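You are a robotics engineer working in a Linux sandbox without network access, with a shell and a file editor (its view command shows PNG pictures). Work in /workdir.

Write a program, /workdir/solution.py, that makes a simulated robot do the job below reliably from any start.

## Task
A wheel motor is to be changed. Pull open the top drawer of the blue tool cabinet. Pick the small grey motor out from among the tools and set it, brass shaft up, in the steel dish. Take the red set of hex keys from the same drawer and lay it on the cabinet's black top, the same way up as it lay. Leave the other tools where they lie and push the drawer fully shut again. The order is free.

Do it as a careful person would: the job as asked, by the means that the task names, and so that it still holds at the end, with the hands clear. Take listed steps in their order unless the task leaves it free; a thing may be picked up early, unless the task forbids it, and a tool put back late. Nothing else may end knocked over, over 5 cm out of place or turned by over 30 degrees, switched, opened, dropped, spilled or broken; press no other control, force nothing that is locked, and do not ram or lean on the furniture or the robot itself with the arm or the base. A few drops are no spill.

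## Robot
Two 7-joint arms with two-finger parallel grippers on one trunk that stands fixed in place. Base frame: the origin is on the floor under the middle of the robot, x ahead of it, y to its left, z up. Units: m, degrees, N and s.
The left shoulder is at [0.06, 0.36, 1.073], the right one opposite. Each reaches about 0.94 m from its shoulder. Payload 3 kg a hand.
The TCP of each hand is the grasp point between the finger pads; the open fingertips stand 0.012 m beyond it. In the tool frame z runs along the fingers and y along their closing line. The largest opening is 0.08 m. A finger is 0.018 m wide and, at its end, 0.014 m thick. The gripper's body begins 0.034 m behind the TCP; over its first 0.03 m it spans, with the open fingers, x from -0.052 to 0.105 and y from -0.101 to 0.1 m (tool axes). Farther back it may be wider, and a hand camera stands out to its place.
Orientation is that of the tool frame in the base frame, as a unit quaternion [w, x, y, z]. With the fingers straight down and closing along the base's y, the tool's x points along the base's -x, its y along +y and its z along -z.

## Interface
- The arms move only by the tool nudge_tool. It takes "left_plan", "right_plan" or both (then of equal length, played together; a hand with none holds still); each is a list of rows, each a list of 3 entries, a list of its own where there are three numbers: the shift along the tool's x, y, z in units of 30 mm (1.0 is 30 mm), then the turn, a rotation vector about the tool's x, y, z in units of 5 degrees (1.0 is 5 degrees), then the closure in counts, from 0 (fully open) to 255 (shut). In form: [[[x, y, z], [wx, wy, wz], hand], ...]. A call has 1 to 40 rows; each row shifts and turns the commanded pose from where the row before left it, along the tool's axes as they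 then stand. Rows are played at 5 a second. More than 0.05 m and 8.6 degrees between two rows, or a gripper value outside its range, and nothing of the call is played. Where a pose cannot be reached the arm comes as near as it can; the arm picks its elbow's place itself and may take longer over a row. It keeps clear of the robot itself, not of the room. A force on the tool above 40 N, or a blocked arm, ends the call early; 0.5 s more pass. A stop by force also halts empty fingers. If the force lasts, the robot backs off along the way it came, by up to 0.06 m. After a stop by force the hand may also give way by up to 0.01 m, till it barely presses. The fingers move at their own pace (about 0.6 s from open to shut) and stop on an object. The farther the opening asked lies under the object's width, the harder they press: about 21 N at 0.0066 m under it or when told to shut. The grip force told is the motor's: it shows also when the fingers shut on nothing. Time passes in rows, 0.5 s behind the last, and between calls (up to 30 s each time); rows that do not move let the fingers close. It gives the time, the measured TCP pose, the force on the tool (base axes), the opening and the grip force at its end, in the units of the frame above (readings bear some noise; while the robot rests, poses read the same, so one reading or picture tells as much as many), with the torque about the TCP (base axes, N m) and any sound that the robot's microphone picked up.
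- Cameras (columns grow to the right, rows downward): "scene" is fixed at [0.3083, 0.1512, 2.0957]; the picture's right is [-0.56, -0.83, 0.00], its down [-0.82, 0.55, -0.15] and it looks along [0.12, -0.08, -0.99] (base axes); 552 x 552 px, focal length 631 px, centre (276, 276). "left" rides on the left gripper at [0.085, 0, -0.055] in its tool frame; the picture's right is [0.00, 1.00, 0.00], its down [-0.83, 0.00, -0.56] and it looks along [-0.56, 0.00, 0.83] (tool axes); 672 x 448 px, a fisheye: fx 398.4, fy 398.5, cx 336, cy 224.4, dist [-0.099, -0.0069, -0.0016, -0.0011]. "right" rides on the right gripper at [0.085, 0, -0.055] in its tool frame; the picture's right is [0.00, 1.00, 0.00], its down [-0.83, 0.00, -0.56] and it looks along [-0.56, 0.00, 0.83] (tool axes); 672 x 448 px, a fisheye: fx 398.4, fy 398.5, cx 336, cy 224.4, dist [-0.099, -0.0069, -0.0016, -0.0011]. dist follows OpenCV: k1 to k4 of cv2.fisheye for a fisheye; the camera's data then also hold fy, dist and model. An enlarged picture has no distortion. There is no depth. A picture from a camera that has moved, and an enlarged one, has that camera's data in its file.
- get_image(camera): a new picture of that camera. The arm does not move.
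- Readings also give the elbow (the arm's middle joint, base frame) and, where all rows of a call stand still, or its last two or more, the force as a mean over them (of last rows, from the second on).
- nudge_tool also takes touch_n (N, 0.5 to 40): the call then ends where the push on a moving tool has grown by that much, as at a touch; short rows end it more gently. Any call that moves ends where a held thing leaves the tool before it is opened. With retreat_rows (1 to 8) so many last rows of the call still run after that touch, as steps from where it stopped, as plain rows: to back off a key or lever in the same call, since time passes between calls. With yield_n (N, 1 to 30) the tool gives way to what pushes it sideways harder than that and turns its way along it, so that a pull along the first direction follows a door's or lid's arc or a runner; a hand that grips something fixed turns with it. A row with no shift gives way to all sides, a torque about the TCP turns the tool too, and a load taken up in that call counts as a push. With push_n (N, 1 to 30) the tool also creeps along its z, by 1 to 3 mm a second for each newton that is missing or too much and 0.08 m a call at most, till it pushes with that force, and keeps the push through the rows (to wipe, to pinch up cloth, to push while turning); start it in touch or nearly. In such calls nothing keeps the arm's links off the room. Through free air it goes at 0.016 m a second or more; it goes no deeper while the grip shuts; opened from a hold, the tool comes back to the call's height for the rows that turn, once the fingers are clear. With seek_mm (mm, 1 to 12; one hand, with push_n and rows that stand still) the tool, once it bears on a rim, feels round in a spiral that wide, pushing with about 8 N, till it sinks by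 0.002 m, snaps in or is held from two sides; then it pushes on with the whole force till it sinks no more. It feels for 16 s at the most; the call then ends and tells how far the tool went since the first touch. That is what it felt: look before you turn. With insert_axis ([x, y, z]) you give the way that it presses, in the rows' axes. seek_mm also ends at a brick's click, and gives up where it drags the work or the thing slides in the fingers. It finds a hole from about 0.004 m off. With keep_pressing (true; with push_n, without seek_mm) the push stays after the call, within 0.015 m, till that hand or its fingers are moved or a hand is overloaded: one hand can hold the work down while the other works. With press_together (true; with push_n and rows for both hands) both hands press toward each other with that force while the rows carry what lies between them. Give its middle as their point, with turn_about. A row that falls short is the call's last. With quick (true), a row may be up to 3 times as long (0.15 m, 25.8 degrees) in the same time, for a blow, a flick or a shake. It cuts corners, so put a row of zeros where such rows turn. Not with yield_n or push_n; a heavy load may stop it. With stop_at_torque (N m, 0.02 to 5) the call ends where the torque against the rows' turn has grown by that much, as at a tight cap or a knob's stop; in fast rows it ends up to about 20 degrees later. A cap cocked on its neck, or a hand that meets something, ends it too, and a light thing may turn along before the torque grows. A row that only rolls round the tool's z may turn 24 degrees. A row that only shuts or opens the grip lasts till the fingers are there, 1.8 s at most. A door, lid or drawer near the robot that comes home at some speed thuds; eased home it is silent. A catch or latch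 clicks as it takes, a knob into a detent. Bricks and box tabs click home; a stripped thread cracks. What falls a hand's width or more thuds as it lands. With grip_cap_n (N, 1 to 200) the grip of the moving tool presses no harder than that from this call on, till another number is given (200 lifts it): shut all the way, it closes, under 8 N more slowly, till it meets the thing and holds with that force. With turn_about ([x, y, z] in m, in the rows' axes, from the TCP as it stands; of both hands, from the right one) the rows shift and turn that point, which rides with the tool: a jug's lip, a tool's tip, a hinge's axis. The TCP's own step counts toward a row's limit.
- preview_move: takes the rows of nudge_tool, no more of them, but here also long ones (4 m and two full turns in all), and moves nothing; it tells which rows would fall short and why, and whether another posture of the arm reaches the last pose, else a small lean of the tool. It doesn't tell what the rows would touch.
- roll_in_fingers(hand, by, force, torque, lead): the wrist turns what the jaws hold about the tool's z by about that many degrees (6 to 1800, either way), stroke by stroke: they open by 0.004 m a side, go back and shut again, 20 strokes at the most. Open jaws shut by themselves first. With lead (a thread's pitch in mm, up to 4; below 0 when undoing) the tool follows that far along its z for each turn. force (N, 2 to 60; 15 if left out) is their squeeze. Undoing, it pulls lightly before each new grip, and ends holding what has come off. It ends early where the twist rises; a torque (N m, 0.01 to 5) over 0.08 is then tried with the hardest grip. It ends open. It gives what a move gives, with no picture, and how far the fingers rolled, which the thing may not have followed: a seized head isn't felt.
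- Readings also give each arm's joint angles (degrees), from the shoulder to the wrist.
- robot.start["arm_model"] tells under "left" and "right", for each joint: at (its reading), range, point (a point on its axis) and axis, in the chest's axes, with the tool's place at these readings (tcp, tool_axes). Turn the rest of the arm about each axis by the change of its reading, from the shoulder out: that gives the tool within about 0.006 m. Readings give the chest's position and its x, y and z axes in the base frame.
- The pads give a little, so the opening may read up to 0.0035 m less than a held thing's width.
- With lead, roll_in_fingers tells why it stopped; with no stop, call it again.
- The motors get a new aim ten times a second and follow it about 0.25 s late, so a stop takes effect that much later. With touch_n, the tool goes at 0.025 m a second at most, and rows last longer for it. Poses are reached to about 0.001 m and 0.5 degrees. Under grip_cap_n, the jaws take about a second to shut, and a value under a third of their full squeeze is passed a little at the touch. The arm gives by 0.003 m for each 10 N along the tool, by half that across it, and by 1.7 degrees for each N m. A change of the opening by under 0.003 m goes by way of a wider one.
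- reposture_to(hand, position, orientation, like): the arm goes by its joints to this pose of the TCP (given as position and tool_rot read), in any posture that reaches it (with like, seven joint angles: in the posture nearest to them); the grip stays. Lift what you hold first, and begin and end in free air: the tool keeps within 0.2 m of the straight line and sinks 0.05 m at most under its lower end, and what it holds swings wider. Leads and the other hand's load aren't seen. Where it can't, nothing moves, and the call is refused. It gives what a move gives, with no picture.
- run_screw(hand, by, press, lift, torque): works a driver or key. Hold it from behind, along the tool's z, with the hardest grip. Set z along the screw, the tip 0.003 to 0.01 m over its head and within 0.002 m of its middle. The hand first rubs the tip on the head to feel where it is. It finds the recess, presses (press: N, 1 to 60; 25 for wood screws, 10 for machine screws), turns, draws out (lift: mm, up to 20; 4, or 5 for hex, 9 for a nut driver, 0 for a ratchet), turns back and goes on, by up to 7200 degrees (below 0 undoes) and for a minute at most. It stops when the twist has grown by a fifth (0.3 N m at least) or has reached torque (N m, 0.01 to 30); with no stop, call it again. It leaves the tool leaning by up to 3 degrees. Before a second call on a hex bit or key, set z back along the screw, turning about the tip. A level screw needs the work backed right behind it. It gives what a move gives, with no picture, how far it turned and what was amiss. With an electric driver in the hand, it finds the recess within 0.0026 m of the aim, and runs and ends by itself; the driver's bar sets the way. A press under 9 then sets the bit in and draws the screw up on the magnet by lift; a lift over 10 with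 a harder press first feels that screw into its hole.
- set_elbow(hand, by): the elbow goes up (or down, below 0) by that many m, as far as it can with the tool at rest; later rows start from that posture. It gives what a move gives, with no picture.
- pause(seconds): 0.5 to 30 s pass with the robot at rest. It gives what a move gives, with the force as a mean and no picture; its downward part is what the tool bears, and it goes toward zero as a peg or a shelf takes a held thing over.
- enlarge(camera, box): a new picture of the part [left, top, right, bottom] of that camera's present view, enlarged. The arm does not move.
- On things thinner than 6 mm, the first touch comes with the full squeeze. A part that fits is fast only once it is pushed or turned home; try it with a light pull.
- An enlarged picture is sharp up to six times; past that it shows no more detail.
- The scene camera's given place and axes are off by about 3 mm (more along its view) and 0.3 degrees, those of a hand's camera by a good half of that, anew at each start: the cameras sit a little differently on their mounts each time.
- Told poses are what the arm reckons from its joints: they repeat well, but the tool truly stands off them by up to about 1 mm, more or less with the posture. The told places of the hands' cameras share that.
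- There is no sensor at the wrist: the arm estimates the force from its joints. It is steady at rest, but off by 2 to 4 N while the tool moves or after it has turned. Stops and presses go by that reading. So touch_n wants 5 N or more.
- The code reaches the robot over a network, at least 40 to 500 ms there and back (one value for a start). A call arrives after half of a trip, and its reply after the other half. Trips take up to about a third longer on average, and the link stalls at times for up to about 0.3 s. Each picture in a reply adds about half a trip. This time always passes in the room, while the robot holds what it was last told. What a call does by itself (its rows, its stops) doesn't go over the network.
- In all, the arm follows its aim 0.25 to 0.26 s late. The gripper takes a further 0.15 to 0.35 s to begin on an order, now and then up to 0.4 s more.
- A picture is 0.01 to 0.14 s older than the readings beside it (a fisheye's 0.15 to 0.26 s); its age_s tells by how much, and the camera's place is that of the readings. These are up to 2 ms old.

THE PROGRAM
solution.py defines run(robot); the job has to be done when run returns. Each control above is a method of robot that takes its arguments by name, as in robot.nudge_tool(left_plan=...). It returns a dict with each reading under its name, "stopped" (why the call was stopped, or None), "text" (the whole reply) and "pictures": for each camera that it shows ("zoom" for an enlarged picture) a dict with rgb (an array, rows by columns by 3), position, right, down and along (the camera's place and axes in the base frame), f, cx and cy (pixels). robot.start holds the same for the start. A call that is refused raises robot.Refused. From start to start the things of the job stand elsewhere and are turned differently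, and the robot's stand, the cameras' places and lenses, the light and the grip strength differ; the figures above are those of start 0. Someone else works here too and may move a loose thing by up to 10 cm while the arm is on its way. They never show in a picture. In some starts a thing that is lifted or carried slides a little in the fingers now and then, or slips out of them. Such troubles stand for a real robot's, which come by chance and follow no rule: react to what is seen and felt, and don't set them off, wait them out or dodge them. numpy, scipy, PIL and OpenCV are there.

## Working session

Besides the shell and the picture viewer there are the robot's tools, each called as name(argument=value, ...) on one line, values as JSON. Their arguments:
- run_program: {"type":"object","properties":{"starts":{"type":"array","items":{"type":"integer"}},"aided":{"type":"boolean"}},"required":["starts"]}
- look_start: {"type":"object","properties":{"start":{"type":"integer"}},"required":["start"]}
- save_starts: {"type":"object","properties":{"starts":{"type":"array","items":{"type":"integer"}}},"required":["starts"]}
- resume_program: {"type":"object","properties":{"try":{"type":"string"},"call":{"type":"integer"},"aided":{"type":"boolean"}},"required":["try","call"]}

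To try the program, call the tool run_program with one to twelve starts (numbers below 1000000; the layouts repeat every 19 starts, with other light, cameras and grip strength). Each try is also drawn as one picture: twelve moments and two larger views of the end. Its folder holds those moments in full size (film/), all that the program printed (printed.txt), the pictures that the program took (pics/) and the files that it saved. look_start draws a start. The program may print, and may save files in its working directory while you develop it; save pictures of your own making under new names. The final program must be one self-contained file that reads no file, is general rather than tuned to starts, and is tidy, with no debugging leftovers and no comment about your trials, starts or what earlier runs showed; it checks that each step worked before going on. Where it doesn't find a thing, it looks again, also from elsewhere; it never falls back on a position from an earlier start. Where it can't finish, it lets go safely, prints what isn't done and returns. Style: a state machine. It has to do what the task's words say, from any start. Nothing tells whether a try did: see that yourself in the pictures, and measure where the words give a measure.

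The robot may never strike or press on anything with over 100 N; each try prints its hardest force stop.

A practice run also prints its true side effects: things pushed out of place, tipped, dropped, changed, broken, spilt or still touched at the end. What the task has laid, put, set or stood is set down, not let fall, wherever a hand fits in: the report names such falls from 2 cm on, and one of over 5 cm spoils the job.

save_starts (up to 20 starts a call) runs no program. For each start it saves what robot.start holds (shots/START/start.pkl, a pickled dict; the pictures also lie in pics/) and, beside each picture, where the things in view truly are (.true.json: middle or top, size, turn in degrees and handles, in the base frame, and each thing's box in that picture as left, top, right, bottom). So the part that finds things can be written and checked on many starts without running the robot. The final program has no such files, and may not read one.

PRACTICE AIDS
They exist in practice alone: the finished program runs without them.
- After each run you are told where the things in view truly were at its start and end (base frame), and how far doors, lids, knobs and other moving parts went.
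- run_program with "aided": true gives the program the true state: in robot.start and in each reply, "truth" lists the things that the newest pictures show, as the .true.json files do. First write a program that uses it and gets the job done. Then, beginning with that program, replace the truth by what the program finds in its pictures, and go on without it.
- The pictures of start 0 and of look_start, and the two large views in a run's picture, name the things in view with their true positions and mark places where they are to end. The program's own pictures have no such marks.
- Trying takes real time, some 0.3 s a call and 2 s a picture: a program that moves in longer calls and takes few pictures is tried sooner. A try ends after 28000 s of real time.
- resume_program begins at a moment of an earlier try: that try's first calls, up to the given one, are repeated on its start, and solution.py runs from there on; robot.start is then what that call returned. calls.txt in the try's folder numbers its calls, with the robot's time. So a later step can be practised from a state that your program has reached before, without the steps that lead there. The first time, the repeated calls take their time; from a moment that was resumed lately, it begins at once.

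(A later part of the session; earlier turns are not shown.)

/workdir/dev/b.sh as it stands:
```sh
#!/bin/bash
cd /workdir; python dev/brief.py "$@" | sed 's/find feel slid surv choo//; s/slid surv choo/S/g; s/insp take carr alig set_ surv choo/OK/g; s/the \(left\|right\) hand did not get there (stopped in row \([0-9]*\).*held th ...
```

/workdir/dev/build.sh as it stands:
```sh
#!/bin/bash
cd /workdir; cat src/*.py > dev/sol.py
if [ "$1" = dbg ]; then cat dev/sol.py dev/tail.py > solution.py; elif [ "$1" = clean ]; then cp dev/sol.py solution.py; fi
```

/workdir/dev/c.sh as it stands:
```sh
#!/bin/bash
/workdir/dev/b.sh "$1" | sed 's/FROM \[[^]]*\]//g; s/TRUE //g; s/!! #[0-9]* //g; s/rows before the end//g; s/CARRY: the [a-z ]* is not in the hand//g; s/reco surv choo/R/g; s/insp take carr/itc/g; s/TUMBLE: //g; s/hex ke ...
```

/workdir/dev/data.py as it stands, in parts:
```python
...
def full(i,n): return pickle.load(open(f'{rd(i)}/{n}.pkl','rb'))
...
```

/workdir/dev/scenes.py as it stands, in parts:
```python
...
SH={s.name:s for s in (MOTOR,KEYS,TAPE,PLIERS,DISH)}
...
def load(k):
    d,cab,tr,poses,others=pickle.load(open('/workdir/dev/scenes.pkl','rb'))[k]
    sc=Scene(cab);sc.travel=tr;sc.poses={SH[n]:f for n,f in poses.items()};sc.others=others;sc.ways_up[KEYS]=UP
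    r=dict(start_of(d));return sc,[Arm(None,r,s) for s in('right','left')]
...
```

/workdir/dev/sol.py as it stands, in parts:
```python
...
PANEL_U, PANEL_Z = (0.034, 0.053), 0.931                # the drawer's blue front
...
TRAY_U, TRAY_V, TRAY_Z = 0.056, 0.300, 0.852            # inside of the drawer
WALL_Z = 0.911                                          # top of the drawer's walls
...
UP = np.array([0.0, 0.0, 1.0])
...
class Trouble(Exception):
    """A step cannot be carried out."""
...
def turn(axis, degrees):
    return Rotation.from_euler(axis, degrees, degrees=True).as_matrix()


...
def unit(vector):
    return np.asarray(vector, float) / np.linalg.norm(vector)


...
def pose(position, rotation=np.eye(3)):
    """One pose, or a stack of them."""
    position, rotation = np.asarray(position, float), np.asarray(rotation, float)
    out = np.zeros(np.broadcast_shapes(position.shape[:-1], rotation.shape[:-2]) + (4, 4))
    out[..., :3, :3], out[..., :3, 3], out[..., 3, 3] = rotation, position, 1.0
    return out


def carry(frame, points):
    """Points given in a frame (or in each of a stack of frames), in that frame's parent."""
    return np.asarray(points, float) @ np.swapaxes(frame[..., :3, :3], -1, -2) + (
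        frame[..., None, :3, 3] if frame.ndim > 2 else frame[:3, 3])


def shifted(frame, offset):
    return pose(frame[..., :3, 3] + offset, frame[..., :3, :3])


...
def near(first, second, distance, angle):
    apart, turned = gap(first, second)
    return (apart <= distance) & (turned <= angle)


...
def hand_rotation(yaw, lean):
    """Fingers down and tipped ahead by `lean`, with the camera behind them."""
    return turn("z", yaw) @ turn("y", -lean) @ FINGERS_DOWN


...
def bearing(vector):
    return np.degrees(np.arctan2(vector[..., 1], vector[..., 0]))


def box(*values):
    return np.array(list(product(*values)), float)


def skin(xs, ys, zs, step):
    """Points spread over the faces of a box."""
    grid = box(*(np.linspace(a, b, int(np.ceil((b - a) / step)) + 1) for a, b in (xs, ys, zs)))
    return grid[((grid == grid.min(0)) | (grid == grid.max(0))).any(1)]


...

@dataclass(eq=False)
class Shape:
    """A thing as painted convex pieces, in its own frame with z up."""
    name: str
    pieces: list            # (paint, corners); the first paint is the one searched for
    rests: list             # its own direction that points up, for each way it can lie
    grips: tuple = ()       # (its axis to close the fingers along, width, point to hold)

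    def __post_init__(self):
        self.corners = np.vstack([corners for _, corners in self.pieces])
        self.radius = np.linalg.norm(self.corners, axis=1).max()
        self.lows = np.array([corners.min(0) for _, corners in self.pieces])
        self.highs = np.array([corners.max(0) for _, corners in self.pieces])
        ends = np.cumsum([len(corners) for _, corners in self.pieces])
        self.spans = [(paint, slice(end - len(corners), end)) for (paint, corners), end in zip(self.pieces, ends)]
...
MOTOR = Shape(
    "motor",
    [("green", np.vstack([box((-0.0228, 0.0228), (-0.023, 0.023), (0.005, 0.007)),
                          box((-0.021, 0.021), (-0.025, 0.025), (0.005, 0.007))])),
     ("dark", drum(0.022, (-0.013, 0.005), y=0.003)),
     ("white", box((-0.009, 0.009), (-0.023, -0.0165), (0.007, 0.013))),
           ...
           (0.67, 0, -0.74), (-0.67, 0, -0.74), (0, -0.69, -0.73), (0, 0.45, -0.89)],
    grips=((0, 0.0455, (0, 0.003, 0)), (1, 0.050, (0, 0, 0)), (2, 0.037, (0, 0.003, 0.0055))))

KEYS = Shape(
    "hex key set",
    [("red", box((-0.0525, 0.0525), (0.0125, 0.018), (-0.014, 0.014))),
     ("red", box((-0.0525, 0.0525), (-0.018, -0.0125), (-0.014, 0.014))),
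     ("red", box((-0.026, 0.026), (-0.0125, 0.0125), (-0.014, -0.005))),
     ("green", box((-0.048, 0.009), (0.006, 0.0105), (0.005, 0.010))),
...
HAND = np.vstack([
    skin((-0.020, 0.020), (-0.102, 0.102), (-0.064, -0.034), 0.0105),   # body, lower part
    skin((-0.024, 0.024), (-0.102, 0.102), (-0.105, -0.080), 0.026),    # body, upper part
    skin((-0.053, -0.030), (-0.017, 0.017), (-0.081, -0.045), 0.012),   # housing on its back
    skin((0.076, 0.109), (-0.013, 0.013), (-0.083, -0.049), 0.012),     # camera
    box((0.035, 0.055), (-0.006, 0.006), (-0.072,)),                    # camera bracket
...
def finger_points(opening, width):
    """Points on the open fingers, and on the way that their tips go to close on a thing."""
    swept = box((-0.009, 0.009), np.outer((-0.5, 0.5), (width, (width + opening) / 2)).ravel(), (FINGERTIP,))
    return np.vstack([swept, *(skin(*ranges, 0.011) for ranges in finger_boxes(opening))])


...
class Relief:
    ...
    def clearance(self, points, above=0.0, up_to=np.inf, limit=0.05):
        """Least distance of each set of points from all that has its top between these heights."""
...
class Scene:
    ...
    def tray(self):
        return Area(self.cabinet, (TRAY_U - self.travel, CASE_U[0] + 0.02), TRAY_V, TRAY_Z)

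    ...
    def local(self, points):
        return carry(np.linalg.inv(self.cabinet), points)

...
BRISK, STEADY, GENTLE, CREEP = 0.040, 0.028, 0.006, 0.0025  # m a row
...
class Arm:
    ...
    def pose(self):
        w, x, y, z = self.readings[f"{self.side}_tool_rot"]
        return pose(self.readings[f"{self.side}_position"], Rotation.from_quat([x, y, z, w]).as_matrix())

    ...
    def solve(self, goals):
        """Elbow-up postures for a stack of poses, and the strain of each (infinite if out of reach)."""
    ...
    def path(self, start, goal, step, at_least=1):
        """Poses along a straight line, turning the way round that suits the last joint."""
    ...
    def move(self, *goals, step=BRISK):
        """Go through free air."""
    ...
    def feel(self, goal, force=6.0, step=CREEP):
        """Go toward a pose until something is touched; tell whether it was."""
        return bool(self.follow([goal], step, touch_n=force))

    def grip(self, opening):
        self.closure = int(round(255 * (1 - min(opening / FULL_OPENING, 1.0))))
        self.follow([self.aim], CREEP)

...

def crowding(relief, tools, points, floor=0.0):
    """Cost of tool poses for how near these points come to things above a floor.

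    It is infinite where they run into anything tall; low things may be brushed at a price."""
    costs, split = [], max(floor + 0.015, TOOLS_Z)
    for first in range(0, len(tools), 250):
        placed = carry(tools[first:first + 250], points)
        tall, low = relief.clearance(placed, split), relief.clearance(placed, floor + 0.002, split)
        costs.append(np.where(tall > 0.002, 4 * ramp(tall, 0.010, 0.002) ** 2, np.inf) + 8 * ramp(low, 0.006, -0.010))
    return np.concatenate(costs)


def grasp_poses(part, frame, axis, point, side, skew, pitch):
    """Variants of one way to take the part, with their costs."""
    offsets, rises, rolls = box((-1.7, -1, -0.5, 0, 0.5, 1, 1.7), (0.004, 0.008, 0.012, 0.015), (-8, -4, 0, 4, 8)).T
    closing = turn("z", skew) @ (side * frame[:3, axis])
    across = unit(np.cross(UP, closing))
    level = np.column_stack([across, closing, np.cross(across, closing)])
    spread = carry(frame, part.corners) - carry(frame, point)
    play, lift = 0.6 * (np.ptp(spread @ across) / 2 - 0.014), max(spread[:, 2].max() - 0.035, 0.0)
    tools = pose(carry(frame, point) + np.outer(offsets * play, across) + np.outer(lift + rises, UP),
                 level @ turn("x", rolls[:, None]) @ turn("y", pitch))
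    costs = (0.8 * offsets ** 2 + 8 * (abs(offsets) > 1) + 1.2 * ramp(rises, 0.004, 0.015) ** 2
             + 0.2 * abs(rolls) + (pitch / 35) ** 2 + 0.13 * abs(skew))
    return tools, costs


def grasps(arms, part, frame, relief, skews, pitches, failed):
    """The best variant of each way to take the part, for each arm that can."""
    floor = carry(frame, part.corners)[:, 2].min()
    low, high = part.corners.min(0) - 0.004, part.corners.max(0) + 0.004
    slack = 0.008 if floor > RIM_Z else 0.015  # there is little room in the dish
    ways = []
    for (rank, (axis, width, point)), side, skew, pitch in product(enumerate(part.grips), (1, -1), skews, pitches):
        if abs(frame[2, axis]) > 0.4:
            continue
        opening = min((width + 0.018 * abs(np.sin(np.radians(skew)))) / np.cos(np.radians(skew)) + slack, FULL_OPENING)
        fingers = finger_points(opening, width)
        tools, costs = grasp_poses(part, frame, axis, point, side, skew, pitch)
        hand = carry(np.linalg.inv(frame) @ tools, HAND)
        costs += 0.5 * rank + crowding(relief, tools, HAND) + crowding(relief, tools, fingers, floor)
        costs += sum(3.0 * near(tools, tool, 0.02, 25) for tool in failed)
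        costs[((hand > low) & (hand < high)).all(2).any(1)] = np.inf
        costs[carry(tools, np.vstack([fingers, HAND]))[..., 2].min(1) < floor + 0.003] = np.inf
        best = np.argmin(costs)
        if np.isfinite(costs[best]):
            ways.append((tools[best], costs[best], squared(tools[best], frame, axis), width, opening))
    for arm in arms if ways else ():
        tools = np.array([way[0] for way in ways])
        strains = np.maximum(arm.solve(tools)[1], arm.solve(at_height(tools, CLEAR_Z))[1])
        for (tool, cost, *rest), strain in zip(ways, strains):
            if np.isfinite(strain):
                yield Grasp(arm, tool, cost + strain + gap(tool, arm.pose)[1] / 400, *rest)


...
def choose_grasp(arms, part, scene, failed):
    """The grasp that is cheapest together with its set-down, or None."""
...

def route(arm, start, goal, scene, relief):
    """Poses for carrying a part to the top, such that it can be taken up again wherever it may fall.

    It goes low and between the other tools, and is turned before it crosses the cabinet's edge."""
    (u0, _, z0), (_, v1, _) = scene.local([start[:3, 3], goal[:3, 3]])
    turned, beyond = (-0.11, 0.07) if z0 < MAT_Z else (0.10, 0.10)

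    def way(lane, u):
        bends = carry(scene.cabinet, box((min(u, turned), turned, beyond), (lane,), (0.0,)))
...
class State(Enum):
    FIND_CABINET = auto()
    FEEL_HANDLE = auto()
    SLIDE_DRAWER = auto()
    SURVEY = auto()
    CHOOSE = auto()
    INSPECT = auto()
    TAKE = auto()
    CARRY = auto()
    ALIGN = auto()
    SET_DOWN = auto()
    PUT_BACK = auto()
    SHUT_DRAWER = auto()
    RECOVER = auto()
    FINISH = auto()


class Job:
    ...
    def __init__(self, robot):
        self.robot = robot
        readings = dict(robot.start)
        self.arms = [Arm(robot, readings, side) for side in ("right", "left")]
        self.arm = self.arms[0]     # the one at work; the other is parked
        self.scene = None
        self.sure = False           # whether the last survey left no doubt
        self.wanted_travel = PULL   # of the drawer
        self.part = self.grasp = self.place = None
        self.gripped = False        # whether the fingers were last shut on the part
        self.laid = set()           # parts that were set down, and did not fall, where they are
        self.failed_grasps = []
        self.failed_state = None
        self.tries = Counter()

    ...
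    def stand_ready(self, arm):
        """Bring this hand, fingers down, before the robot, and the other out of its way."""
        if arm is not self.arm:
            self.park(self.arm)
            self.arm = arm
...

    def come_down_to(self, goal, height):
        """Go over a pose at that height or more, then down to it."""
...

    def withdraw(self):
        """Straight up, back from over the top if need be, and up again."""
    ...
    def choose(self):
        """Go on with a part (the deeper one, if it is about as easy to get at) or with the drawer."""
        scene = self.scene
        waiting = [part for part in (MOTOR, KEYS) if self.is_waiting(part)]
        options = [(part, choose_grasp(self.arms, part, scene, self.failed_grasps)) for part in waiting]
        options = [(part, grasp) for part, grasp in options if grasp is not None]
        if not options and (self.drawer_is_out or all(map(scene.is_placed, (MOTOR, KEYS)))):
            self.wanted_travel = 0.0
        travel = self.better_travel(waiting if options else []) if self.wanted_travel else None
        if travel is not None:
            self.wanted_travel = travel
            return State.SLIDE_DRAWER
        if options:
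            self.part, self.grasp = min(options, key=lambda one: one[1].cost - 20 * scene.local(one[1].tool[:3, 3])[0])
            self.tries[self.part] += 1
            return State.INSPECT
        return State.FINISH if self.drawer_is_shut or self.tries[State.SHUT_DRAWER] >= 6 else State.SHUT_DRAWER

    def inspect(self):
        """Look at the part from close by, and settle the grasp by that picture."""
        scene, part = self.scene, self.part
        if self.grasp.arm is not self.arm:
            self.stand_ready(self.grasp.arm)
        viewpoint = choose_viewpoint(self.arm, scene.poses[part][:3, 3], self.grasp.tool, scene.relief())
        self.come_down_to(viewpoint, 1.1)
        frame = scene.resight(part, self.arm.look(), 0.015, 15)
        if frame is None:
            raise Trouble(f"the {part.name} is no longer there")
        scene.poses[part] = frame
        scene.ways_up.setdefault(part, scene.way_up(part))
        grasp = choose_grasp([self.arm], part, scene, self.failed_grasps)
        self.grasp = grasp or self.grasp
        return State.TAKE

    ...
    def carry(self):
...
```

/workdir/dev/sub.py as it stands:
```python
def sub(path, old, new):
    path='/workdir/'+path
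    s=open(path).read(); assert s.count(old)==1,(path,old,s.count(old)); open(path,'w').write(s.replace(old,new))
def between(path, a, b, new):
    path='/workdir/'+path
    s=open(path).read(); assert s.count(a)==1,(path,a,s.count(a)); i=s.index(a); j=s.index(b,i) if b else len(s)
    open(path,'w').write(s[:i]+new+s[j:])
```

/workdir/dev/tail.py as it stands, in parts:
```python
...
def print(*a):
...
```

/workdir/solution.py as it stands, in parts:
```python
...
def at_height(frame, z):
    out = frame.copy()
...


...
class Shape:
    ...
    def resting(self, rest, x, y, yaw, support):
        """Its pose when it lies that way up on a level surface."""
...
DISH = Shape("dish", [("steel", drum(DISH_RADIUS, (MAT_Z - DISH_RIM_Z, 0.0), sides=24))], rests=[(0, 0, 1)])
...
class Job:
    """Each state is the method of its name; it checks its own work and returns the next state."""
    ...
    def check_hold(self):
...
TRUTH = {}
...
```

```bash
cd /workdir && python - <<'E'
import sys;sys.path.insert(0,'dev')
from sub import *
sub('src/b_shapes.py','''    grips=((0, 0.0455, (0, 0.003, 0)), (1, 0.050, (0, 0, 0)), (2, 0.037, (0, 0.003, 0.0055))))
''','''    grips=((0, 0.0455, (0, 0.003, 0)), (1, 0.050, (0, 0, 0)),
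           (2, 0.037, (0, 0.003, 0.0055)), (0, 0.008, (0, 0.003, 0.022))))
''')
sub('src/b_shapes.py','''# (its axis to close the fingers along, width, point to hold)''','''# (its axis to close the fingers along, width, point to hold), best first''')
G='src/g_plan.py'
sub(G,'''    return tools, costs


def grasps''','''    return tools[rises <= width], costs[rises <= width]


def grasps''')
sub(G,'def grasp_poses(part, frame, axis, point, side, skew, pitch):','def grasp_poses(part, frame, axis, width, point, side, skew, pitch):')
sub(G,'= grasp_poses(part, frame, axis, point, side, skew, pitch)','= grasp_poses(part, frame, axis, width, point, side, skew, pitch)')
sub(G,'costs += 0.5 * rank + crowding','costs += 0.5 * rank ** 2 + crowding')
sub(G,'''def crowding(''','''@dataclass
class Push:
    """A stroke of the shut fingers against a part."""
    arm: Arm
    tool: np.ndarray    # where it begins
    stroke: np.ndarray
    cost: float


def crowding(''')
sub(G,'''def route(''','''def pushed(part, frame, contact, stroke, scene):
    """A part's pose after a fingertip has dragged one point of it along, within the drawer's walls."""
    lever = contact - frame[:3, 3]
    for _ in range(4):
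        spin = turn("z", np.degrees(np.cross(lever, stroke / 4)[2] / (lever @ lever + part.radius ** 2 / 4)))
        frame = pose(frame[:3, 3] + lever + stroke / 4 - spin @ lever, spin @ frame[:3, :3])
        lever = spin @ lever
    us, vs, _ = scene.local(carry(frame, part.corners)).T
    back = [max(scene.tray.us[0] - us.min(), 0), max(-TRAY_V - vs.min(), 0) - max(vs.max() - TRAY_V, 0), 0]
    return shifted(frame, scene.cabinet[:3, :3] @ back)


def push_at(arms, contact, inward, stroke, relief):
    """The best way to bring the shut fingertips before a point on a part's side and make a stroke, or None."""
    yaws, leans, heights = box(range(0, 360, 15), (-30, -15, 0, 15, 30), (0.006, 0.015)).T
    rotations = np.array([hand_rotation(yaw, lean) for yaw, lean in zip(yaws, leans)])
    fingers = finger_points(0.0, 0.0)
    tips = carry(pose([0, 0, 0], rotations), fingers[fingers[:, 2] > -0.0075])
    tools = pose(contact - np.outer((tips @ inward).max(1) + 0.006, inward), rotations)
    tools[:, 2, 3] = TRAY_Z + heights - tips[..., 2].min(1)
    stroke = stroke + 0.006 * inward
    costs = (leans / 35) ** 2 + 50 * heights
    for along in (0.0, 0.5, 1.0):
        costs += crowding(relief, shifted(tools, along * stroke), np.vstack([fingers, HAND]), TRAY_Z)
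    costs[carry(tools, HAND)[..., 2].min(1) < TRAY_Z + 0.005] = np.inf
    options = [Push(arm, tool, stroke, cost) for arm in arms
               for tool, cost in zip(tools, costs + arm.solve(tools)[1]) if np.isfinite(cost)]
    return min(options, key=lambda one: one.cost, default=None)


def pushes(arms, part, scene):
    """Ways to push a part that is hemmed in in the drawer to where it can be taken."""
    frame, relief = scene.poses[part], scene.relief(without=part)
    if frame[2, 3] > WALL_Z:
        return
    body = skin(*zip(part.corners.min(0), part.corners.max(0)), 0.012)
    outline = cv2.boxPoints(cv2.minAreaRect(carry(frame, part.corners)[:, :2].astype(np.float32)))
    outline = np.column_stack([outline, np.full(4, frame[2, 3])])
    for side, share, slant, length in product(range(4), (0.2, 0.5, 0.8), (-40, 0, 40), (0.035, 0.065)):
        ends = outline[[side - 1, side]]
        contact, inward = ends[0] + share * (ends[1] - ends[0]), unit(outline.mean(0) - ends.mean(0))
        stroke = length * turn("z", slant) @ inward
        frames = np.array([pushed(part, frame, contact, along * stroke, scene) for along in (0.0, 0.5, 1.0)])
        room = relief.clearance(carry(frames, body), TRAY_Z, PANEL_Z)
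        push = push_at(arms, contact, inward, stroke, relief) if room.min() > min(room[0], 0) - 0.004 else None
        if push is not None:
            after = [grasp.cost for grasp in grasps(arms, part, frames[-1], relief, (0,), (-30, 0, 30), [])]
            if after:
                yield replace(push, cost=push.cost + min(after) + abs(slant) / 40)


def route(''')
J='src/h_job.py'
sub(J,'''    INSPECT = auto()
''','''    PUSH_FREE = auto()
    INSPECT = auto()
''')
sub(J,'self.part = self.grasp = self.place = None','self.part = self.grasp = self.place = self.push = None')
sub(J,'''        if not options and (self.drawer_is_out or all(map(scene.is_placed, (MOTOR, KEYS)))):
            self.wanted_travel = 0.0
''','''        if not options and (self.drawer_is_out or all(map(scene.is_placed, (MOTOR, KEYS)))):
            ways = [push for part in waiting for push in pushes(self.arms, part, scene)]
            if ways and self.tries[State.PUSH_FREE] < 6:
                self.push = min(ways, key=lambda one: one.cost + repeat_cost(one.tool, self.failed_grasps))
                return State.PUSH_FREE
            self.wanted_travel = 0.0
''')
sub(G,'''        costs += sum(3.0 * near(tools, tool, 0.02, 25) for tool in failed)
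''','''        costs += repeat_cost(tools, failed)
''')
sub(G,'''def grasp_poses(''','''def repeat_cost(tools, failed):
    """Cost of tool poses for being like those that have been tried in vain."""
    return sum(3.0 * near(tools, tool, 0.02, 25) for tool in failed)


def grasp_poses(''')
sub(J,'''    def inspect(self):
''','''    def push_free(self):
        """Push a part that cannot be taken where it lies; the survey tells what came of it."""
        arm, tool, stroke = self.push.arm, self.push.tool, self.push.stroke
        self.stand_ready(arm)
        arm.grip(0.0)
        self.failed_grasps.append(tool)
        self.come_down_to(shifted(tool, 0.075 * UP), 1.1)
        if arm.feel(tool, step=0.004):
            raise Trouble("there is no room for the fingers")
        if not arm.feel(shifted(tool, stroke), force=10, step=0.004):
            self.failed_grasps.clear()
        arm.move(shifted(arm.aim, -0.008 * unit(stroke)), step=GENTLE)
        self.withdraw()
        return State.SURVEY

    def inspect(self):
''')
E
dev/build.sh; awk 'length>120' dev/sol.py; cat > dev/t26.py <<'E'
from scenes import *
import time
cases=[c for f in sys.argv[1:] for c in pickle.load(open('/workdir/dev/hard%s.pkl'%f,'rb'))]
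if '1' in sys.argv[1:]:
    sc,_=load(6);cases.append((6,KEYS.name,pose([0.575,-0.179,0.866],turn('z',-47)),'none'))
for k,nm,f,c in cases:
    sc,arms=load(k);part=SH[nm];sc.poses[part]=f;t0=time.time()
    g=choose_grasp(arms,part,sc,[])
    s='%d %s %s %d '%(k,nm[:3],np.round(sc.local(f[:3,3])[:2]*100),bearing(f[:3,0]))
    if g: print(s,'grasp %.1f w%g'%(g.cost,g.width));continue
    sc.poses.pop(MOTOR if part is KEYS else KEYS)
    ps=sorted(pushes(arms,part,sc),key=lambda p:p.cost)
    print(s,len(ps),[(round(p.cost,1),np.round(sc.local(p.tool[:3,3])*100,1),np.round(p.stroke[:2]*100,1)) for p in ps[:1]],'%.0fs'%(time.time()-t0))
E
cd dev; (OMP_NUM_THREADS=1 python t26.py 1 > o1.txt 2>&1 &  OMP_NUM_THREADS=1 python t26.py 2 > o2.txt 2>&1; wait); cat o1.txt o2.txt | sed 's/array//g; s/np.float64//g'
```

```text
4 mot [-26.  25.] 1  grasp 10.7 w0.008
15 hex [-20. -28.] -176  7 [((3.8), ([-13. , -26. ,  87.9]), ([-5.8,  3.8]))] 18s
13 hex [-20. -27.] 170  grasp 19.5 w0.036
15 hex [-18. -27.] -176  8 [((4.0), ([-10.3, -25.8,  87.9]), ([-5.8,  3.8]))] 19s
2 hex [ -6. -18.] -88  grasp 14.0 w0.036
15 hex [-18. -27.] -176  grasp 19.2 w0.036
18 mot [-26. -25.] 150  grasp 9.8 w0.008
6 hex [ -2. -18.] -46  2 [((6.4), ([ -8.4, -12.9,  87.2]), ([ 0.6, -3.9]))] 15s
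6 hex [ -4. -20.] -87  0 [] 14s
4 mot [-25.  27.] 1  grasp 12.1 w0.008
6 hex [ -1. -22.] -87  0 [] 15s
13 hex [-15. -26.] 170  grasp 12.0 w0.036
15 hex [-15. -27.] -176  9 [((4.2), ([ -8. , -25.9,  87.2]), ([-5.8,  3.8]))] 19s
18 mot [-23. -26.] 150  grasp 8.1 w0.008
```

```bash
cd /workdir && python - <<'E'
import sys;sys.path.insert(0,'dev')
from sub import *
sub('src/g_plan.py','(-30, -15, 0, 15, 30), (0.006, 0.015)).T','(-30, -15, 0, 15, 30), (0.006, 0.014, 0.021)).T')
E
cat > dev/plant.py <<'E'

# ---- dev only: let a part fall, from as low as possible, at an awkward place
PLANT = {(0.6, 0.0): [(KEYS, -0.04, -0.20)], }
TARGETS = __TARGETS__
_carry = Job.carry; _bt = Job.better_travel; _iw = Job.is_waiting; DONE = []
def target(job):
    d = TRUTH["weighing dish"]["centre"]
    return min(TARGETS, key=lambda t: abs(t[0] - d[0]) + abs(t[1] - d[1]))[2:]
def carry_and_plant(job):
    if DONE: return _carry(job)
    DONE.append(1); part, u, v, yaw = target(job); arm = job.arm; rel = job.scene.relief(without=part)
    tools = np.array([job.scene.cabinet @ part.resting(UP, u, v, yaw + k, TRAY_Z + h) @ np.linalg.inv(job.grasp.hold) for h in np.arange(0.004, 0.14, 0.004) for k in (0, 180)])
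    ok = (rel.clearance(carry(tools, np.vstack([HAND, finger_points(job.grasp.width + 0.008, job.grasp.width)]))) > 0.004) & np.isfinite(arm.solve(tools)[1])
    tool = tools[np.argmax(ok)]; print("TUMBLE: plant", part.name, tool[:3, 3])
    arm.move(at_height(arm.aim, 1.02), at_height(tool, 1.02)); arm.feel(tool, step=0.004)
    arm.grip(arm.opening + 0.007); arm.move(at_height(arm.aim, 1.02), step=0.01); arm.grip(0.0)
    job.check_hold()
Job.carry = carry_and_plant
Job.better_travel = lambda job, parts: _bt(job, parts) if DONE else None
Job.is_waiting = lambda job, part: _iw(job, part) and (bool(DONE) or part is target(job)[0])
E
sed -i '/^PLANT = /d' dev/plant.py
cat > dev/mkplant.py <<'E'
from scenes import *
T=eval(sys.argv[1],{'K':'KEYS','M':'MOTOR'})
s='['+', '.join('(%.3f, %.3f, %s, %g, %g, %g)'%(*load(k)[0].poses[DISH][:2,3],*t) for k,t in T.items())+']'
open('/workdir/solution.py','a').write(open('/workdir/dev/plant.py').read().replace('__TARGETS__',s))
E
dev/build.sh dbg; cd dev; python mkplant.py '{15:(K,-0.20,-0.278,0),4:(M,-0.262,0.258,0),6:(K,-0.04,-0.20,-87),18:(M,-0.26,-0.25,150),11:(K,-0.01,-0.22,-87),1:(K,-0.28,-0.10,90)}'; python t26.py 2 | sed 's/array//g; s/np.float64//g' | grep '^6'
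```

```text
6 hex [ -4. -20.] -87  0 [] 16s
6 hex [ -1. -22.] -87  0 [] 14s
```

```bash
cd /workdir/dev && cat > t27.py <<'E'
from scenes import *
for (u,v,yaw) in ((-0.04,-0.20,-87),(-0.01,-0.22,-87)):
    scene,arms=load(6);part=KEYS;frame=scene.poses[part]=scene.cabinet@part.resting(UP,u,v,yaw,TRAY_Z);scene.poses.pop(MOTOR)
    relief=scene.relief(without=part)
    print([(z,np.round(scene.local(f).min(0)[:2]*100),np.round(scene.local(f).max(0)[:2]*100)) for z,f in scene.others if z<0.9 and scene.local(f)[:,1].min()<0])
    body = skin(*zip(part.corners.min(0), part.corners.max(0)), 0.012)
    outline = cv2.boxPoints(cv2.minAreaRect(carry(frame, part.corners)[:, :2].astype(np.float32)))
    outline = np.column_stack([outline, np.full(4, frame[2, 3])])
    for side, share, slant, length in product(range(4), (0.2, 0.5, 0.8), (-40, 0, 40), (0.035, 0.065)):
        ends = outline[[side - 1, side]]
        contact, inward = ends[0] + share * (ends[1] - ends[0]), unit(outline.mean(0) - ends.mean(0))
        stroke = length * turn("z", slant) @ inward
        frames = np.array([pushed(part, frame, contact, along * stroke, scene) for along in (0.0, 0.5, 1.0)])
        room = relief.clearance(carry(frames, body), TRAY_Z, PANEL_Z)
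        push = push_at(arms, contact, inward, stroke, relief)
        if push: print(np.round(inward[:2]),share,slant,length,'room %.3f'%room.min(),'%.1f'%push.cost,np.round(scene.local(frames[-1][:3,3])[:2]*100),round(bearing(frames[-1][:3,0])))
E
python t27.py | cut -c1-200 | head -50
```

```text
[]
[1. 0.] 0.2 -40 0.035 room 0.020 1.7 [ -2. -22.] -101
[1. 0.] 0.2 -40 0.065 room -0.002 4.9 [ -1. -24.] -118
[1. 0.] 0.2 0 0.035 room 0.029 1.1 [ -2. -20.] -119
[1. 0.] 0.2 0 0.065 room 0.029 6.1 [ -1. -20.] -147
[1. 0.] 0.2 40 0.035 room 0.009 1.0 [ -3. -18.] -118
[1. 0.] 0.5 -40 0.035 room 0.029 1.8 [ -1. -21.] -64
[1. 0.] 0.5 -40 0.065 room 0.028 7.5 [  1. -23.] -40
[1. 0.] 0.5 0 0.035 room 0.027 8.9 [ -1. -20.] -87
[1. 0.] 0.5 40 0.035 room 0.009 1.7 [ -2. -18.] -110
[1. 0.] 0.5 40 0.065 room 0.010 7.5 [  0. -17.] -134
[1. 0.] 0.8 -40 0.035 room 0.029 1.8 [ -3. -22.] -56
[1. 0.] 0.8 0 0.035 room 0.023 1.8 [ -2. -19.] -55
[1. 0.] 0.8 40 0.035 room -0.003 2.5 [ -2. -17.] -73
[1. 0.] 0.8 40 0.065 room -0.021 8.8 [ -1. -15.] -56
[]
[ 0. -1.] 0.8 -40 0.035 room 0.008 3.9 [ -1. -24.] -62
[ 0. -1.] 0.8 0 0.035 room -0.002 8.8 [ -0. -25.] -80
[1. 0.] 0.2 -40 0.035 room -0.002 8.8 [  1. -24.] -101
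[1. 0.] 0.2 40 0.035 room 0.027 7.8 [ -0. -20.] -118
[1. 0.] 0.5 -40 0.035 room 0.010 8.9 [  2. -23.] -64
[1. 0.] 0.5 40 0.035 room 0.027 10.0 [  1. -20.] -110
[1. 0.] 0.8 40 0.035 room 0.022 8.9 [  1. -19.] -73
```

```bash
cd /workdir && python - <<'E'
import sys;sys.path.insert(0,'dev')
from sub import *
sub('src/g_plan.py','relief, (0,), (-30, 0, 30), [])]','relief, (-25, 0, 25), (-30, 0, 30), [])]')
E
dev/build.sh dbg; cd dev; python mkplant.py '{15:(K,-0.20,-0.278,0),4:(M,-0.262,0.258,0),6:(K,-0.04,-0.20,-87),18:(M,-0.26,-0.25,150),11:(K,-0.025,-0.179,-47),1:(K,-0.28,-0.10,90)}'; python t26.py 2 | sed 's/array//g; s/np.float64//g' | grep '^6'
```

```text
6 hex [ -4. -20.] -87  6 [((7.9), ([ -8.2, -17. ,  87.3]), ([3.2, 2.4]))] 16s
6 hex [ -1. -22.] -87  0 [] 15s
```

run_program(starts=[53,42,44,56,30,58], aided=true)

```text
start 53: the program ran to its end; ended at 1207 s after 552 calls; force stops 1, the hardest at 40 N; side effects: hex key set was dropped, not set down; picture: runs/029_start53/film.png
truly, at the start (base frame, m): top tool cabinet drawer middle [0.711, 0.0, 0.872], slid to 0.0 (shut 0.0, open 0.375); weigh dish top [0.679, 0.047, 0.971], turned 71.0 degrees; tool cabinet top top [0.81, 0.0, 0.96], turned -90.0 degrees; weighing dish middle [0.679, 0.047, 0.977], turned 71.0 degrees; solder reel middle [0.9, -0.2, 0.972], turned 180.0 degrees; solder reel middle [0.95, -0.27, 0.972], turned 180.0 degrees
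truly, at the end (base frame, m): top tool cabinet drawer middle [0.711, 0.0, 0.872], slid to -0.0 (shut 0.0, open 0.375); spare wheel motor middle [0.678, 0.046, 0.984], turned 120.0 degrees; weigh dish top [0.679, 0.047, 0.971], turned 71.0 degrees; hex key set middle [0.656, -0.274, 0.866], turned -171.0 degrees; tool cabinet top top [0.81, 0.0, 0.96], turned -90.0 degrees
truly, parts that move: top tool cabinet drawer slides from 0 (shut) to 375 (open) mm: 0 at the start, 0 to 360.7 on the way, -0 at the end; second tool cabinet drawer slides from 0 (shut) to 375 (open) mm: 0 at the start, 0 to 0 on the way, 0 at the end; third tool cabinet drawer slides from 0 (shut) to 375 (open) mm: 0 at the start, 0 to 0 on the way, 0 at the end; fourth tool cabinet drawer slides from 0 (shut) to 375 (open) mm: 0 at the start, 0 to 0 on the way, 0 at the end; motor shaft turns from 0 (shut) to 360 (open) degrees: 0 at the start, 0 to 0 on the way, -0 at the end

start 42: the program ran to its end; ended at 455 s after 176 calls; force stops 0; side effects: none; picture: runs/029_start42/film.png
truly, at the start (base frame, m): top tool cabinet drawer middle [0.761, 0.05, 0.872], slid to 0.0 (shut 0.0, open 0.375); weigh dish top [0.707, 0.099, 0.971], turned 54.0 degrees; tool cabinet top top [0.86, 0.05, 0.96], turned -90.0 degrees; weighing dish middle [0.707, 0.099, 0.977], turned 54.0 degrees
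truly, at the end (base frame, m): top tool cabinet drawer middle [0.761, 0.05, 0.872], slid to -0.0 (shut 0.0, open 0.375); spare wheel motor middle [0.703, 0.103, 0.984], turned 2.0 degrees; weigh dish top [0.707, 0.099, 0.971], turned 54.0 degrees; hex key set middle [0.728, -0.193, 0.974], turned 0.0 degrees; tool cabinet top top [0.86, 0.05, 0.96], turned -90.0 degrees
truly, parts that move: top tool cabinet drawer slides from 0 (shut) to 375 (open) mm: 0 at the start, 0 to 361 on the way, -0 at the end; second tool cabinet drawer slides from 0 (shut) to 375 (open) mm: 0 at the start, 0 to 0 on the way, 0 at the end; third tool cabinet drawer slides from 0 (shut) to 375 (open) mm: 0 at the start, 0 to 0 on the way, 0 at the end; fourth tool cabinet drawer slides from 0 (shut) to 375 (open) mm: 0 at the start, 0 to 0 on the way, 0 at the end; motor shaft turns from 0 (shut) to 360 (open) degrees: 0 at the start, -0.4 to 0 on the way, -0.3 at the end

start 44: the program ran to its end; ended at 1516 s after 515 calls; force stops 0; side effects: hex key set was dropped, not set down; picture: runs/029_start44/film.png
truly, at the start (base frame, m): top tool cabinet drawer middle [0.761, 0.0, 0.872], slid to 0.0 (shut 0.0, open 0.375); weigh dish top [0.848, 0.097, 0.971], turned 94.0 degrees; tool cabinet top top [0.86, 0.0, 0.96], turned -90.0 degrees; ring binder middle [0.92, 0.28, 1.119], turned -90.0 degrees; weighing dish middle [0.848, 0.097, 0.977], turned 94.0 degrees; solder reel middle [0.95, -0.2, 0.972], turned 180.0 degrees
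truly, at the end (base frame, m): top tool cabinet drawer middle [0.761, 0.0, 0.872], slid to -0.0 (shut 0.0, open 0.375); spare wheel motor middle [0.85, 0.097, 0.984], turned 90.0 degrees; weigh dish top [0.848, 0.097, 0.971], turned 94.0 degrees; hex key set middle [0.979, -0.152, 0.866], turned -117.0 degrees; tool cabinet top top [0.86, 0.0, 0.96], turned -90.0 degrees
truly, parts that move: top tool cabinet drawer slides from 0 (shut) to 375 (open) mm: 0 at the start, 0 to 360.7 on the way, -0 at the end; second tool cabinet drawer slides from 0 (shut) to 375 (open) mm: 0 at the start, 0 to 0 on the way, 0 at the end; third tool cabinet drawer slides from 0 (shut) to 375 (open) mm: 0 at the start, 0 to 0 on the way, 0 at the end; fourth tool cabinet drawer slides from 0 (shut) to 375 (open) mm: 0 at the start, 0 to 0 on the way, 0 at the end; motor shaft turns from 0 (shut) to 360 (open) degrees: 0 at the start, 0 to 0 on the way, 0 at the end

start 56: the program ran to its end; ended at 440 s after 168 calls; force stops 0; side effects: none; picture: runs/029_start56/film.png
truly, at the start (base frame, m): top tool cabinet drawer middle [0.711, 0.2, 0.872], slid to 0.0 (shut 0.0, open 0.375); weigh dish top [0.776, 0.182, 0.971], turned -9.0 degrees; tool cabinet top top [0.81, 0.2, 0.96], turned -90.0 degrees; weighing dish middle [0.776, 0.182, 0.977], turned -9.0 degrees; solder reel middle [0.9, 0.0, 0.972], turned 180.0 degrees
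truly, at the end (base frame, m): top tool cabinet drawer middle [0.711, 0.2, 0.872], slid to -0.0 (shut 0.0, open 0.375); spare wheel motor middle [0.771, 0.183, 0.984], turned 145.0 degrees; weigh dish top [0.776, 0.182, 0.971], turned -9.0 degrees; hex key set middle [0.679, -0.044, 0.974], turned -15.0 degrees; tool cabinet top top [0.81, 0.2, 0.96], turned -90.0 degrees
truly, parts that move: top tool cabinet drawer slides from 0 (shut) to 375 (open) mm: 0 at the start, 0 to 360.4 on the way, -0 at the end; second tool cabinet drawer slides from 0 (shut) to 375 (open) mm: 0 at the start, 0 to 0 on the way, 0 at the end; third tool cabinet drawer slides from 0 (shut) to 375 (open) mm: 0 at the start, 0 to 0 on the way, 0 at the end; fourth tool cabinet drawer slides from 0 (shut) to 375 (open) mm: 0 at the start, 0 to 0 on the way, 0 at the end; motor shaft turns from 0 (shut) to 360 (open) degrees: 0 at the start, -0.4 to 0 on the way, -0.1 at the end

start 30: the program ran to its end; ended at 350 s after 158 calls; force stops 0; side effects: none; picture: runs/029_start30/film.png
truly, at the start (base frame, m): top tool cabinet drawer middle [0.761, 0.0, 0.872], slid to 0.0 (shut 0.0, open 0.375); weigh dish top [0.858, 0.1, 0.971], turned -154.0 degrees; tool cabinet top top [0.86, 0.0, 0.96], turned -90.0 degrees
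truly, at the end (base frame, m): top tool cabinet drawer middle [0.761, 0.0, 0.872], slid to -0.0 (shut 0.0, open 0.375); spare wheel motor middle [0.859, 0.102, 0.984], turned 106.0 degrees; weigh dish top [0.858, 0.1, 0.971], turned -154.0 degrees; hex key set middle [0.725, -0.236, 0.974], turned -15.0 degrees; tool cabinet top top [0.86, 0.0, 0.96], turned -90.0 degrees
truly, parts that move: top tool cabinet drawer slides from 0 (shut) to 375 (open) mm: 0 at the start, 0 to 359.6 on the way, -0 at the end; second tool cabinet drawer slides from 0 (shut) to 375 (open) mm: 0 at the start, 0 to 0 on the way, 0 at the end; third tool cabinet drawer slides from 0 (shut) to 375 (open) mm: 0 at the start, 0 to 0 on the way, 0 at the end; fourth tool cabinet drawer slides from 0 (shut) to 375 (open) mm: 0 at the start, 0 to 0 on the way, 0 at the end; motor shaft turns from 0 (shut) to 360 (open) degrees: 0 at the start, 0 to 0 on the way, 0 at the end

start 58: the program ran to its end; ended at 1297 s after 589 calls; force stops 1, the hardest at 40 N; side effects: none; picture: runs/029_start58/film.png
truly, at the start (base frame, m): top tool cabinet drawer middle [0.761, 0.0, 0.872], slid to 0.0 (shut 0.0, open 0.375); weigh dish top [0.787, -0.025, 0.971], turned -159.0 degrees; tool cabinet top top [0.86, 0.0, 0.96], turned -90.0 degrees; weighing dish middle [0.787, -0.025, 0.977], turned -159.0 degrees; ring binder middle [0.92, 0.28, 1.119], turned -90.0 degrees
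truly, at the end (base frame, m): top tool cabinet drawer middle [0.761, 0.0, 0.872], slid to -0.0 (shut 0.0, open 0.375); spare wheel motor middle [0.787, -0.025, 0.984], turned 120.0 degrees; weigh dish top [0.787, -0.025, 0.971], turned -159.0 degrees; hex key set middle [0.686, -0.234, 0.866], turned -112.0 degrees; tool cabinet top top [0.86, 0.0, 0.96], turned -90.0 degrees
truly, parts that move: top tool cabinet drawer slides from 0 (shut) to 375 (open) mm: 0 at the start, 0 to 375 on the way, -0 at the end; second tool cabinet drawer slides from 0 (shut) to 375 (open) mm: 0 at the start, 0 to 0 on the way, 0 at the end; third tool cabinet drawer slides from 0 (shut) to 375 (open) mm: 0 at the start, 0 to 0 on the way, 0 at the end; fourth tool cabinet drawer slides from 0 (shut) to 375 (open) mm: 0 at the start, 0 to 0 on the way, 0 at the end; motor shaft turns from 0 (shut) to 360 (open) degrees: -0 at the start, -0 to -0 on the way, -0 at the end
```

```bash
cd /workdir && dev/c.sh '029*' 1500
```

```text
029_start30 insp take plant keys [ 0.573 -0.18 0.942] #44 hex key [0.571, -0.179, 0.866] yaw -47.0 tilt 0 R OK insp take [touch #98] TAKE: something is in the way to the keys R OK END
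029_start42 insp take plant motor [0.337 0.305 0.932] #60 spare w [0.337, 0.303, 0.865] yaw 2.0 tilt 0 R S OK OK END
029_start44 insp take plant keys [ 0.56 -0.201 0.942] #44 hex key [0.559, -0.2, 0.866] yaw -87.0 tilt 0 R OK push #95 hex key [0.575, -0.197, 0.866] yaw -102.0 tilt 0 surv choo insp take [touch #114] TAKE: something is in the way to the keys R insp take [touch #133] #134 hex key [0.586, -0.188, 0.866] yaw -111.0 tilt 0 TAKE: the fingers did not close on the keys R insp take [touch #172] TAKE: the fingers did not close on the keys reco surv NOTE NOTE SURVEY: the left hand did not get there (out of reach) R insp take [touch #217] #218 hex key [0.603, -0.184, 0.866] yaw -120.0 tilt 0 TAKE: the fingers did not close on the keys R insp take [touch #256] #257 hex key [0.612, -0.178, 0.866] yaw -126.0 tilt 0 TAKE: the fingers did not close on the keys R insp take [touch #297] #298 hex key [0.61, -0.172, 0.866] yaw -129.0 tilt 0 #299 hex key [0.616, -0.19, 0.866] yaw -117.0 tilt 0 TAKE: the fingers did not close on the keys R push #335 hex key [0.616, -0.165, 0.866] yaw -120.0 tilt 0 surv choo insp take [touch #372] TAKE: something is in the way to the keys reco surv NOTE NOTE left hand out of reach, approa
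029_start53 insp take plant keys [ 0.359 -0.283 0.93 ] #44 hex key [0.349, -0.28, 0.866] yaw -180.0 tilt 0 R S OK S push #136 hex key [0.31, -0.273, 0.866] yaw -169.0 tilt 0 surv choo S insp take [touch #181] TAKE: something is in the way to the keys R insp take [touch #200] #201 hex key [0.423, -0.27, 0.866] yaw -167.0 tilt 0 TAKE: the fingers did not close on the keys R insp take [touch #223] TAKE: the fingers did not close on the keys R insp take [touch #244] #245 hex key [0.416, -0.273, 0.866] yaw -169.0 tilt 0 TAKE: the fingers did not close on the keys R insp take [touch #265] #266 hex key [0.41, -0.272, 0.866] yaw -168.0 tilt 0 TAKE: the fingers did not close on the keys R insp take [touch #286] #287 hex key [0.407, -0.27, 0.866] yaw -167.0 tilt 0 TAKE: the fingers did not close on the keys R insp take [touch #307] #308 hex key [0.405, -0.274, 0.866] yaw -171.0 tilt 0 TAKE: the fingers did not close on the keys R insp take [touch #328] TAKE: the fingers did not close on the keys R insp take [touch #349] #350 hex key [0.396, -0.276, 0.866] yaw -173.0 tilt 0 TAKE: the fingers did not close on the keys R slid SLIDE_DRAWER: the fingers did not get the handle reco shut surv choo S S insp take [touch #443] #444 963s nudge r n1 [0.4471, STOP stopped in row 1 (right hand): the force on the tool passed its limit at 40 N (the re #444 hex key [0.409, -0.275, 0.866] y
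029_start56 insp take plant motor [ 0.293 -0.058 0.913] R OK S OK END
029_start58 insp take plant keys [ 0.317 -0.1 0.95 ] #44 hex key [0.317, -0.099, 0.866] yaw -90.0 tilt 0 R slid surv #72 hex key [0.437, -0.099, 0.866] yaw -90.0 tilt 0 choo itc #89 spare w [0.489, 0.023, 0.865] yaw -161.0 tilt 0 CARRY: slip row 12 R itc #112 spare w [0.573, 0.031, 0.865] yaw -168.0 tilt 0 CARRY: slip row 13 R S slid surv #162 hex key [0.362, -0.099, 0.866] yaw -90.0 tilt 0 choo OK S push surv #231 hex key [0.318, -0.133, 0.866] yaw -102.0 tilt 0 choo push surv #247 hex key [0.322, -0.172, 0.866] yaw -107.0 tilt 0 choo S insp take [touch #287] TAKE: something is in the way to the keys R insp take [touch #306] #307 hex key [0.439, -0.189, 0.866] yaw -105.0 tilt 0 TAKE: the fingers did not close on the keys R S insp take [touch #348] TAKE: the fingers did not close on the keys R push #371 hex key [0.324, -0.238, 0.866] yaw -110.0 tilt 0 surv choo insp take [touch #396] TAKE: something is in the way to the keys reco surv ch
```

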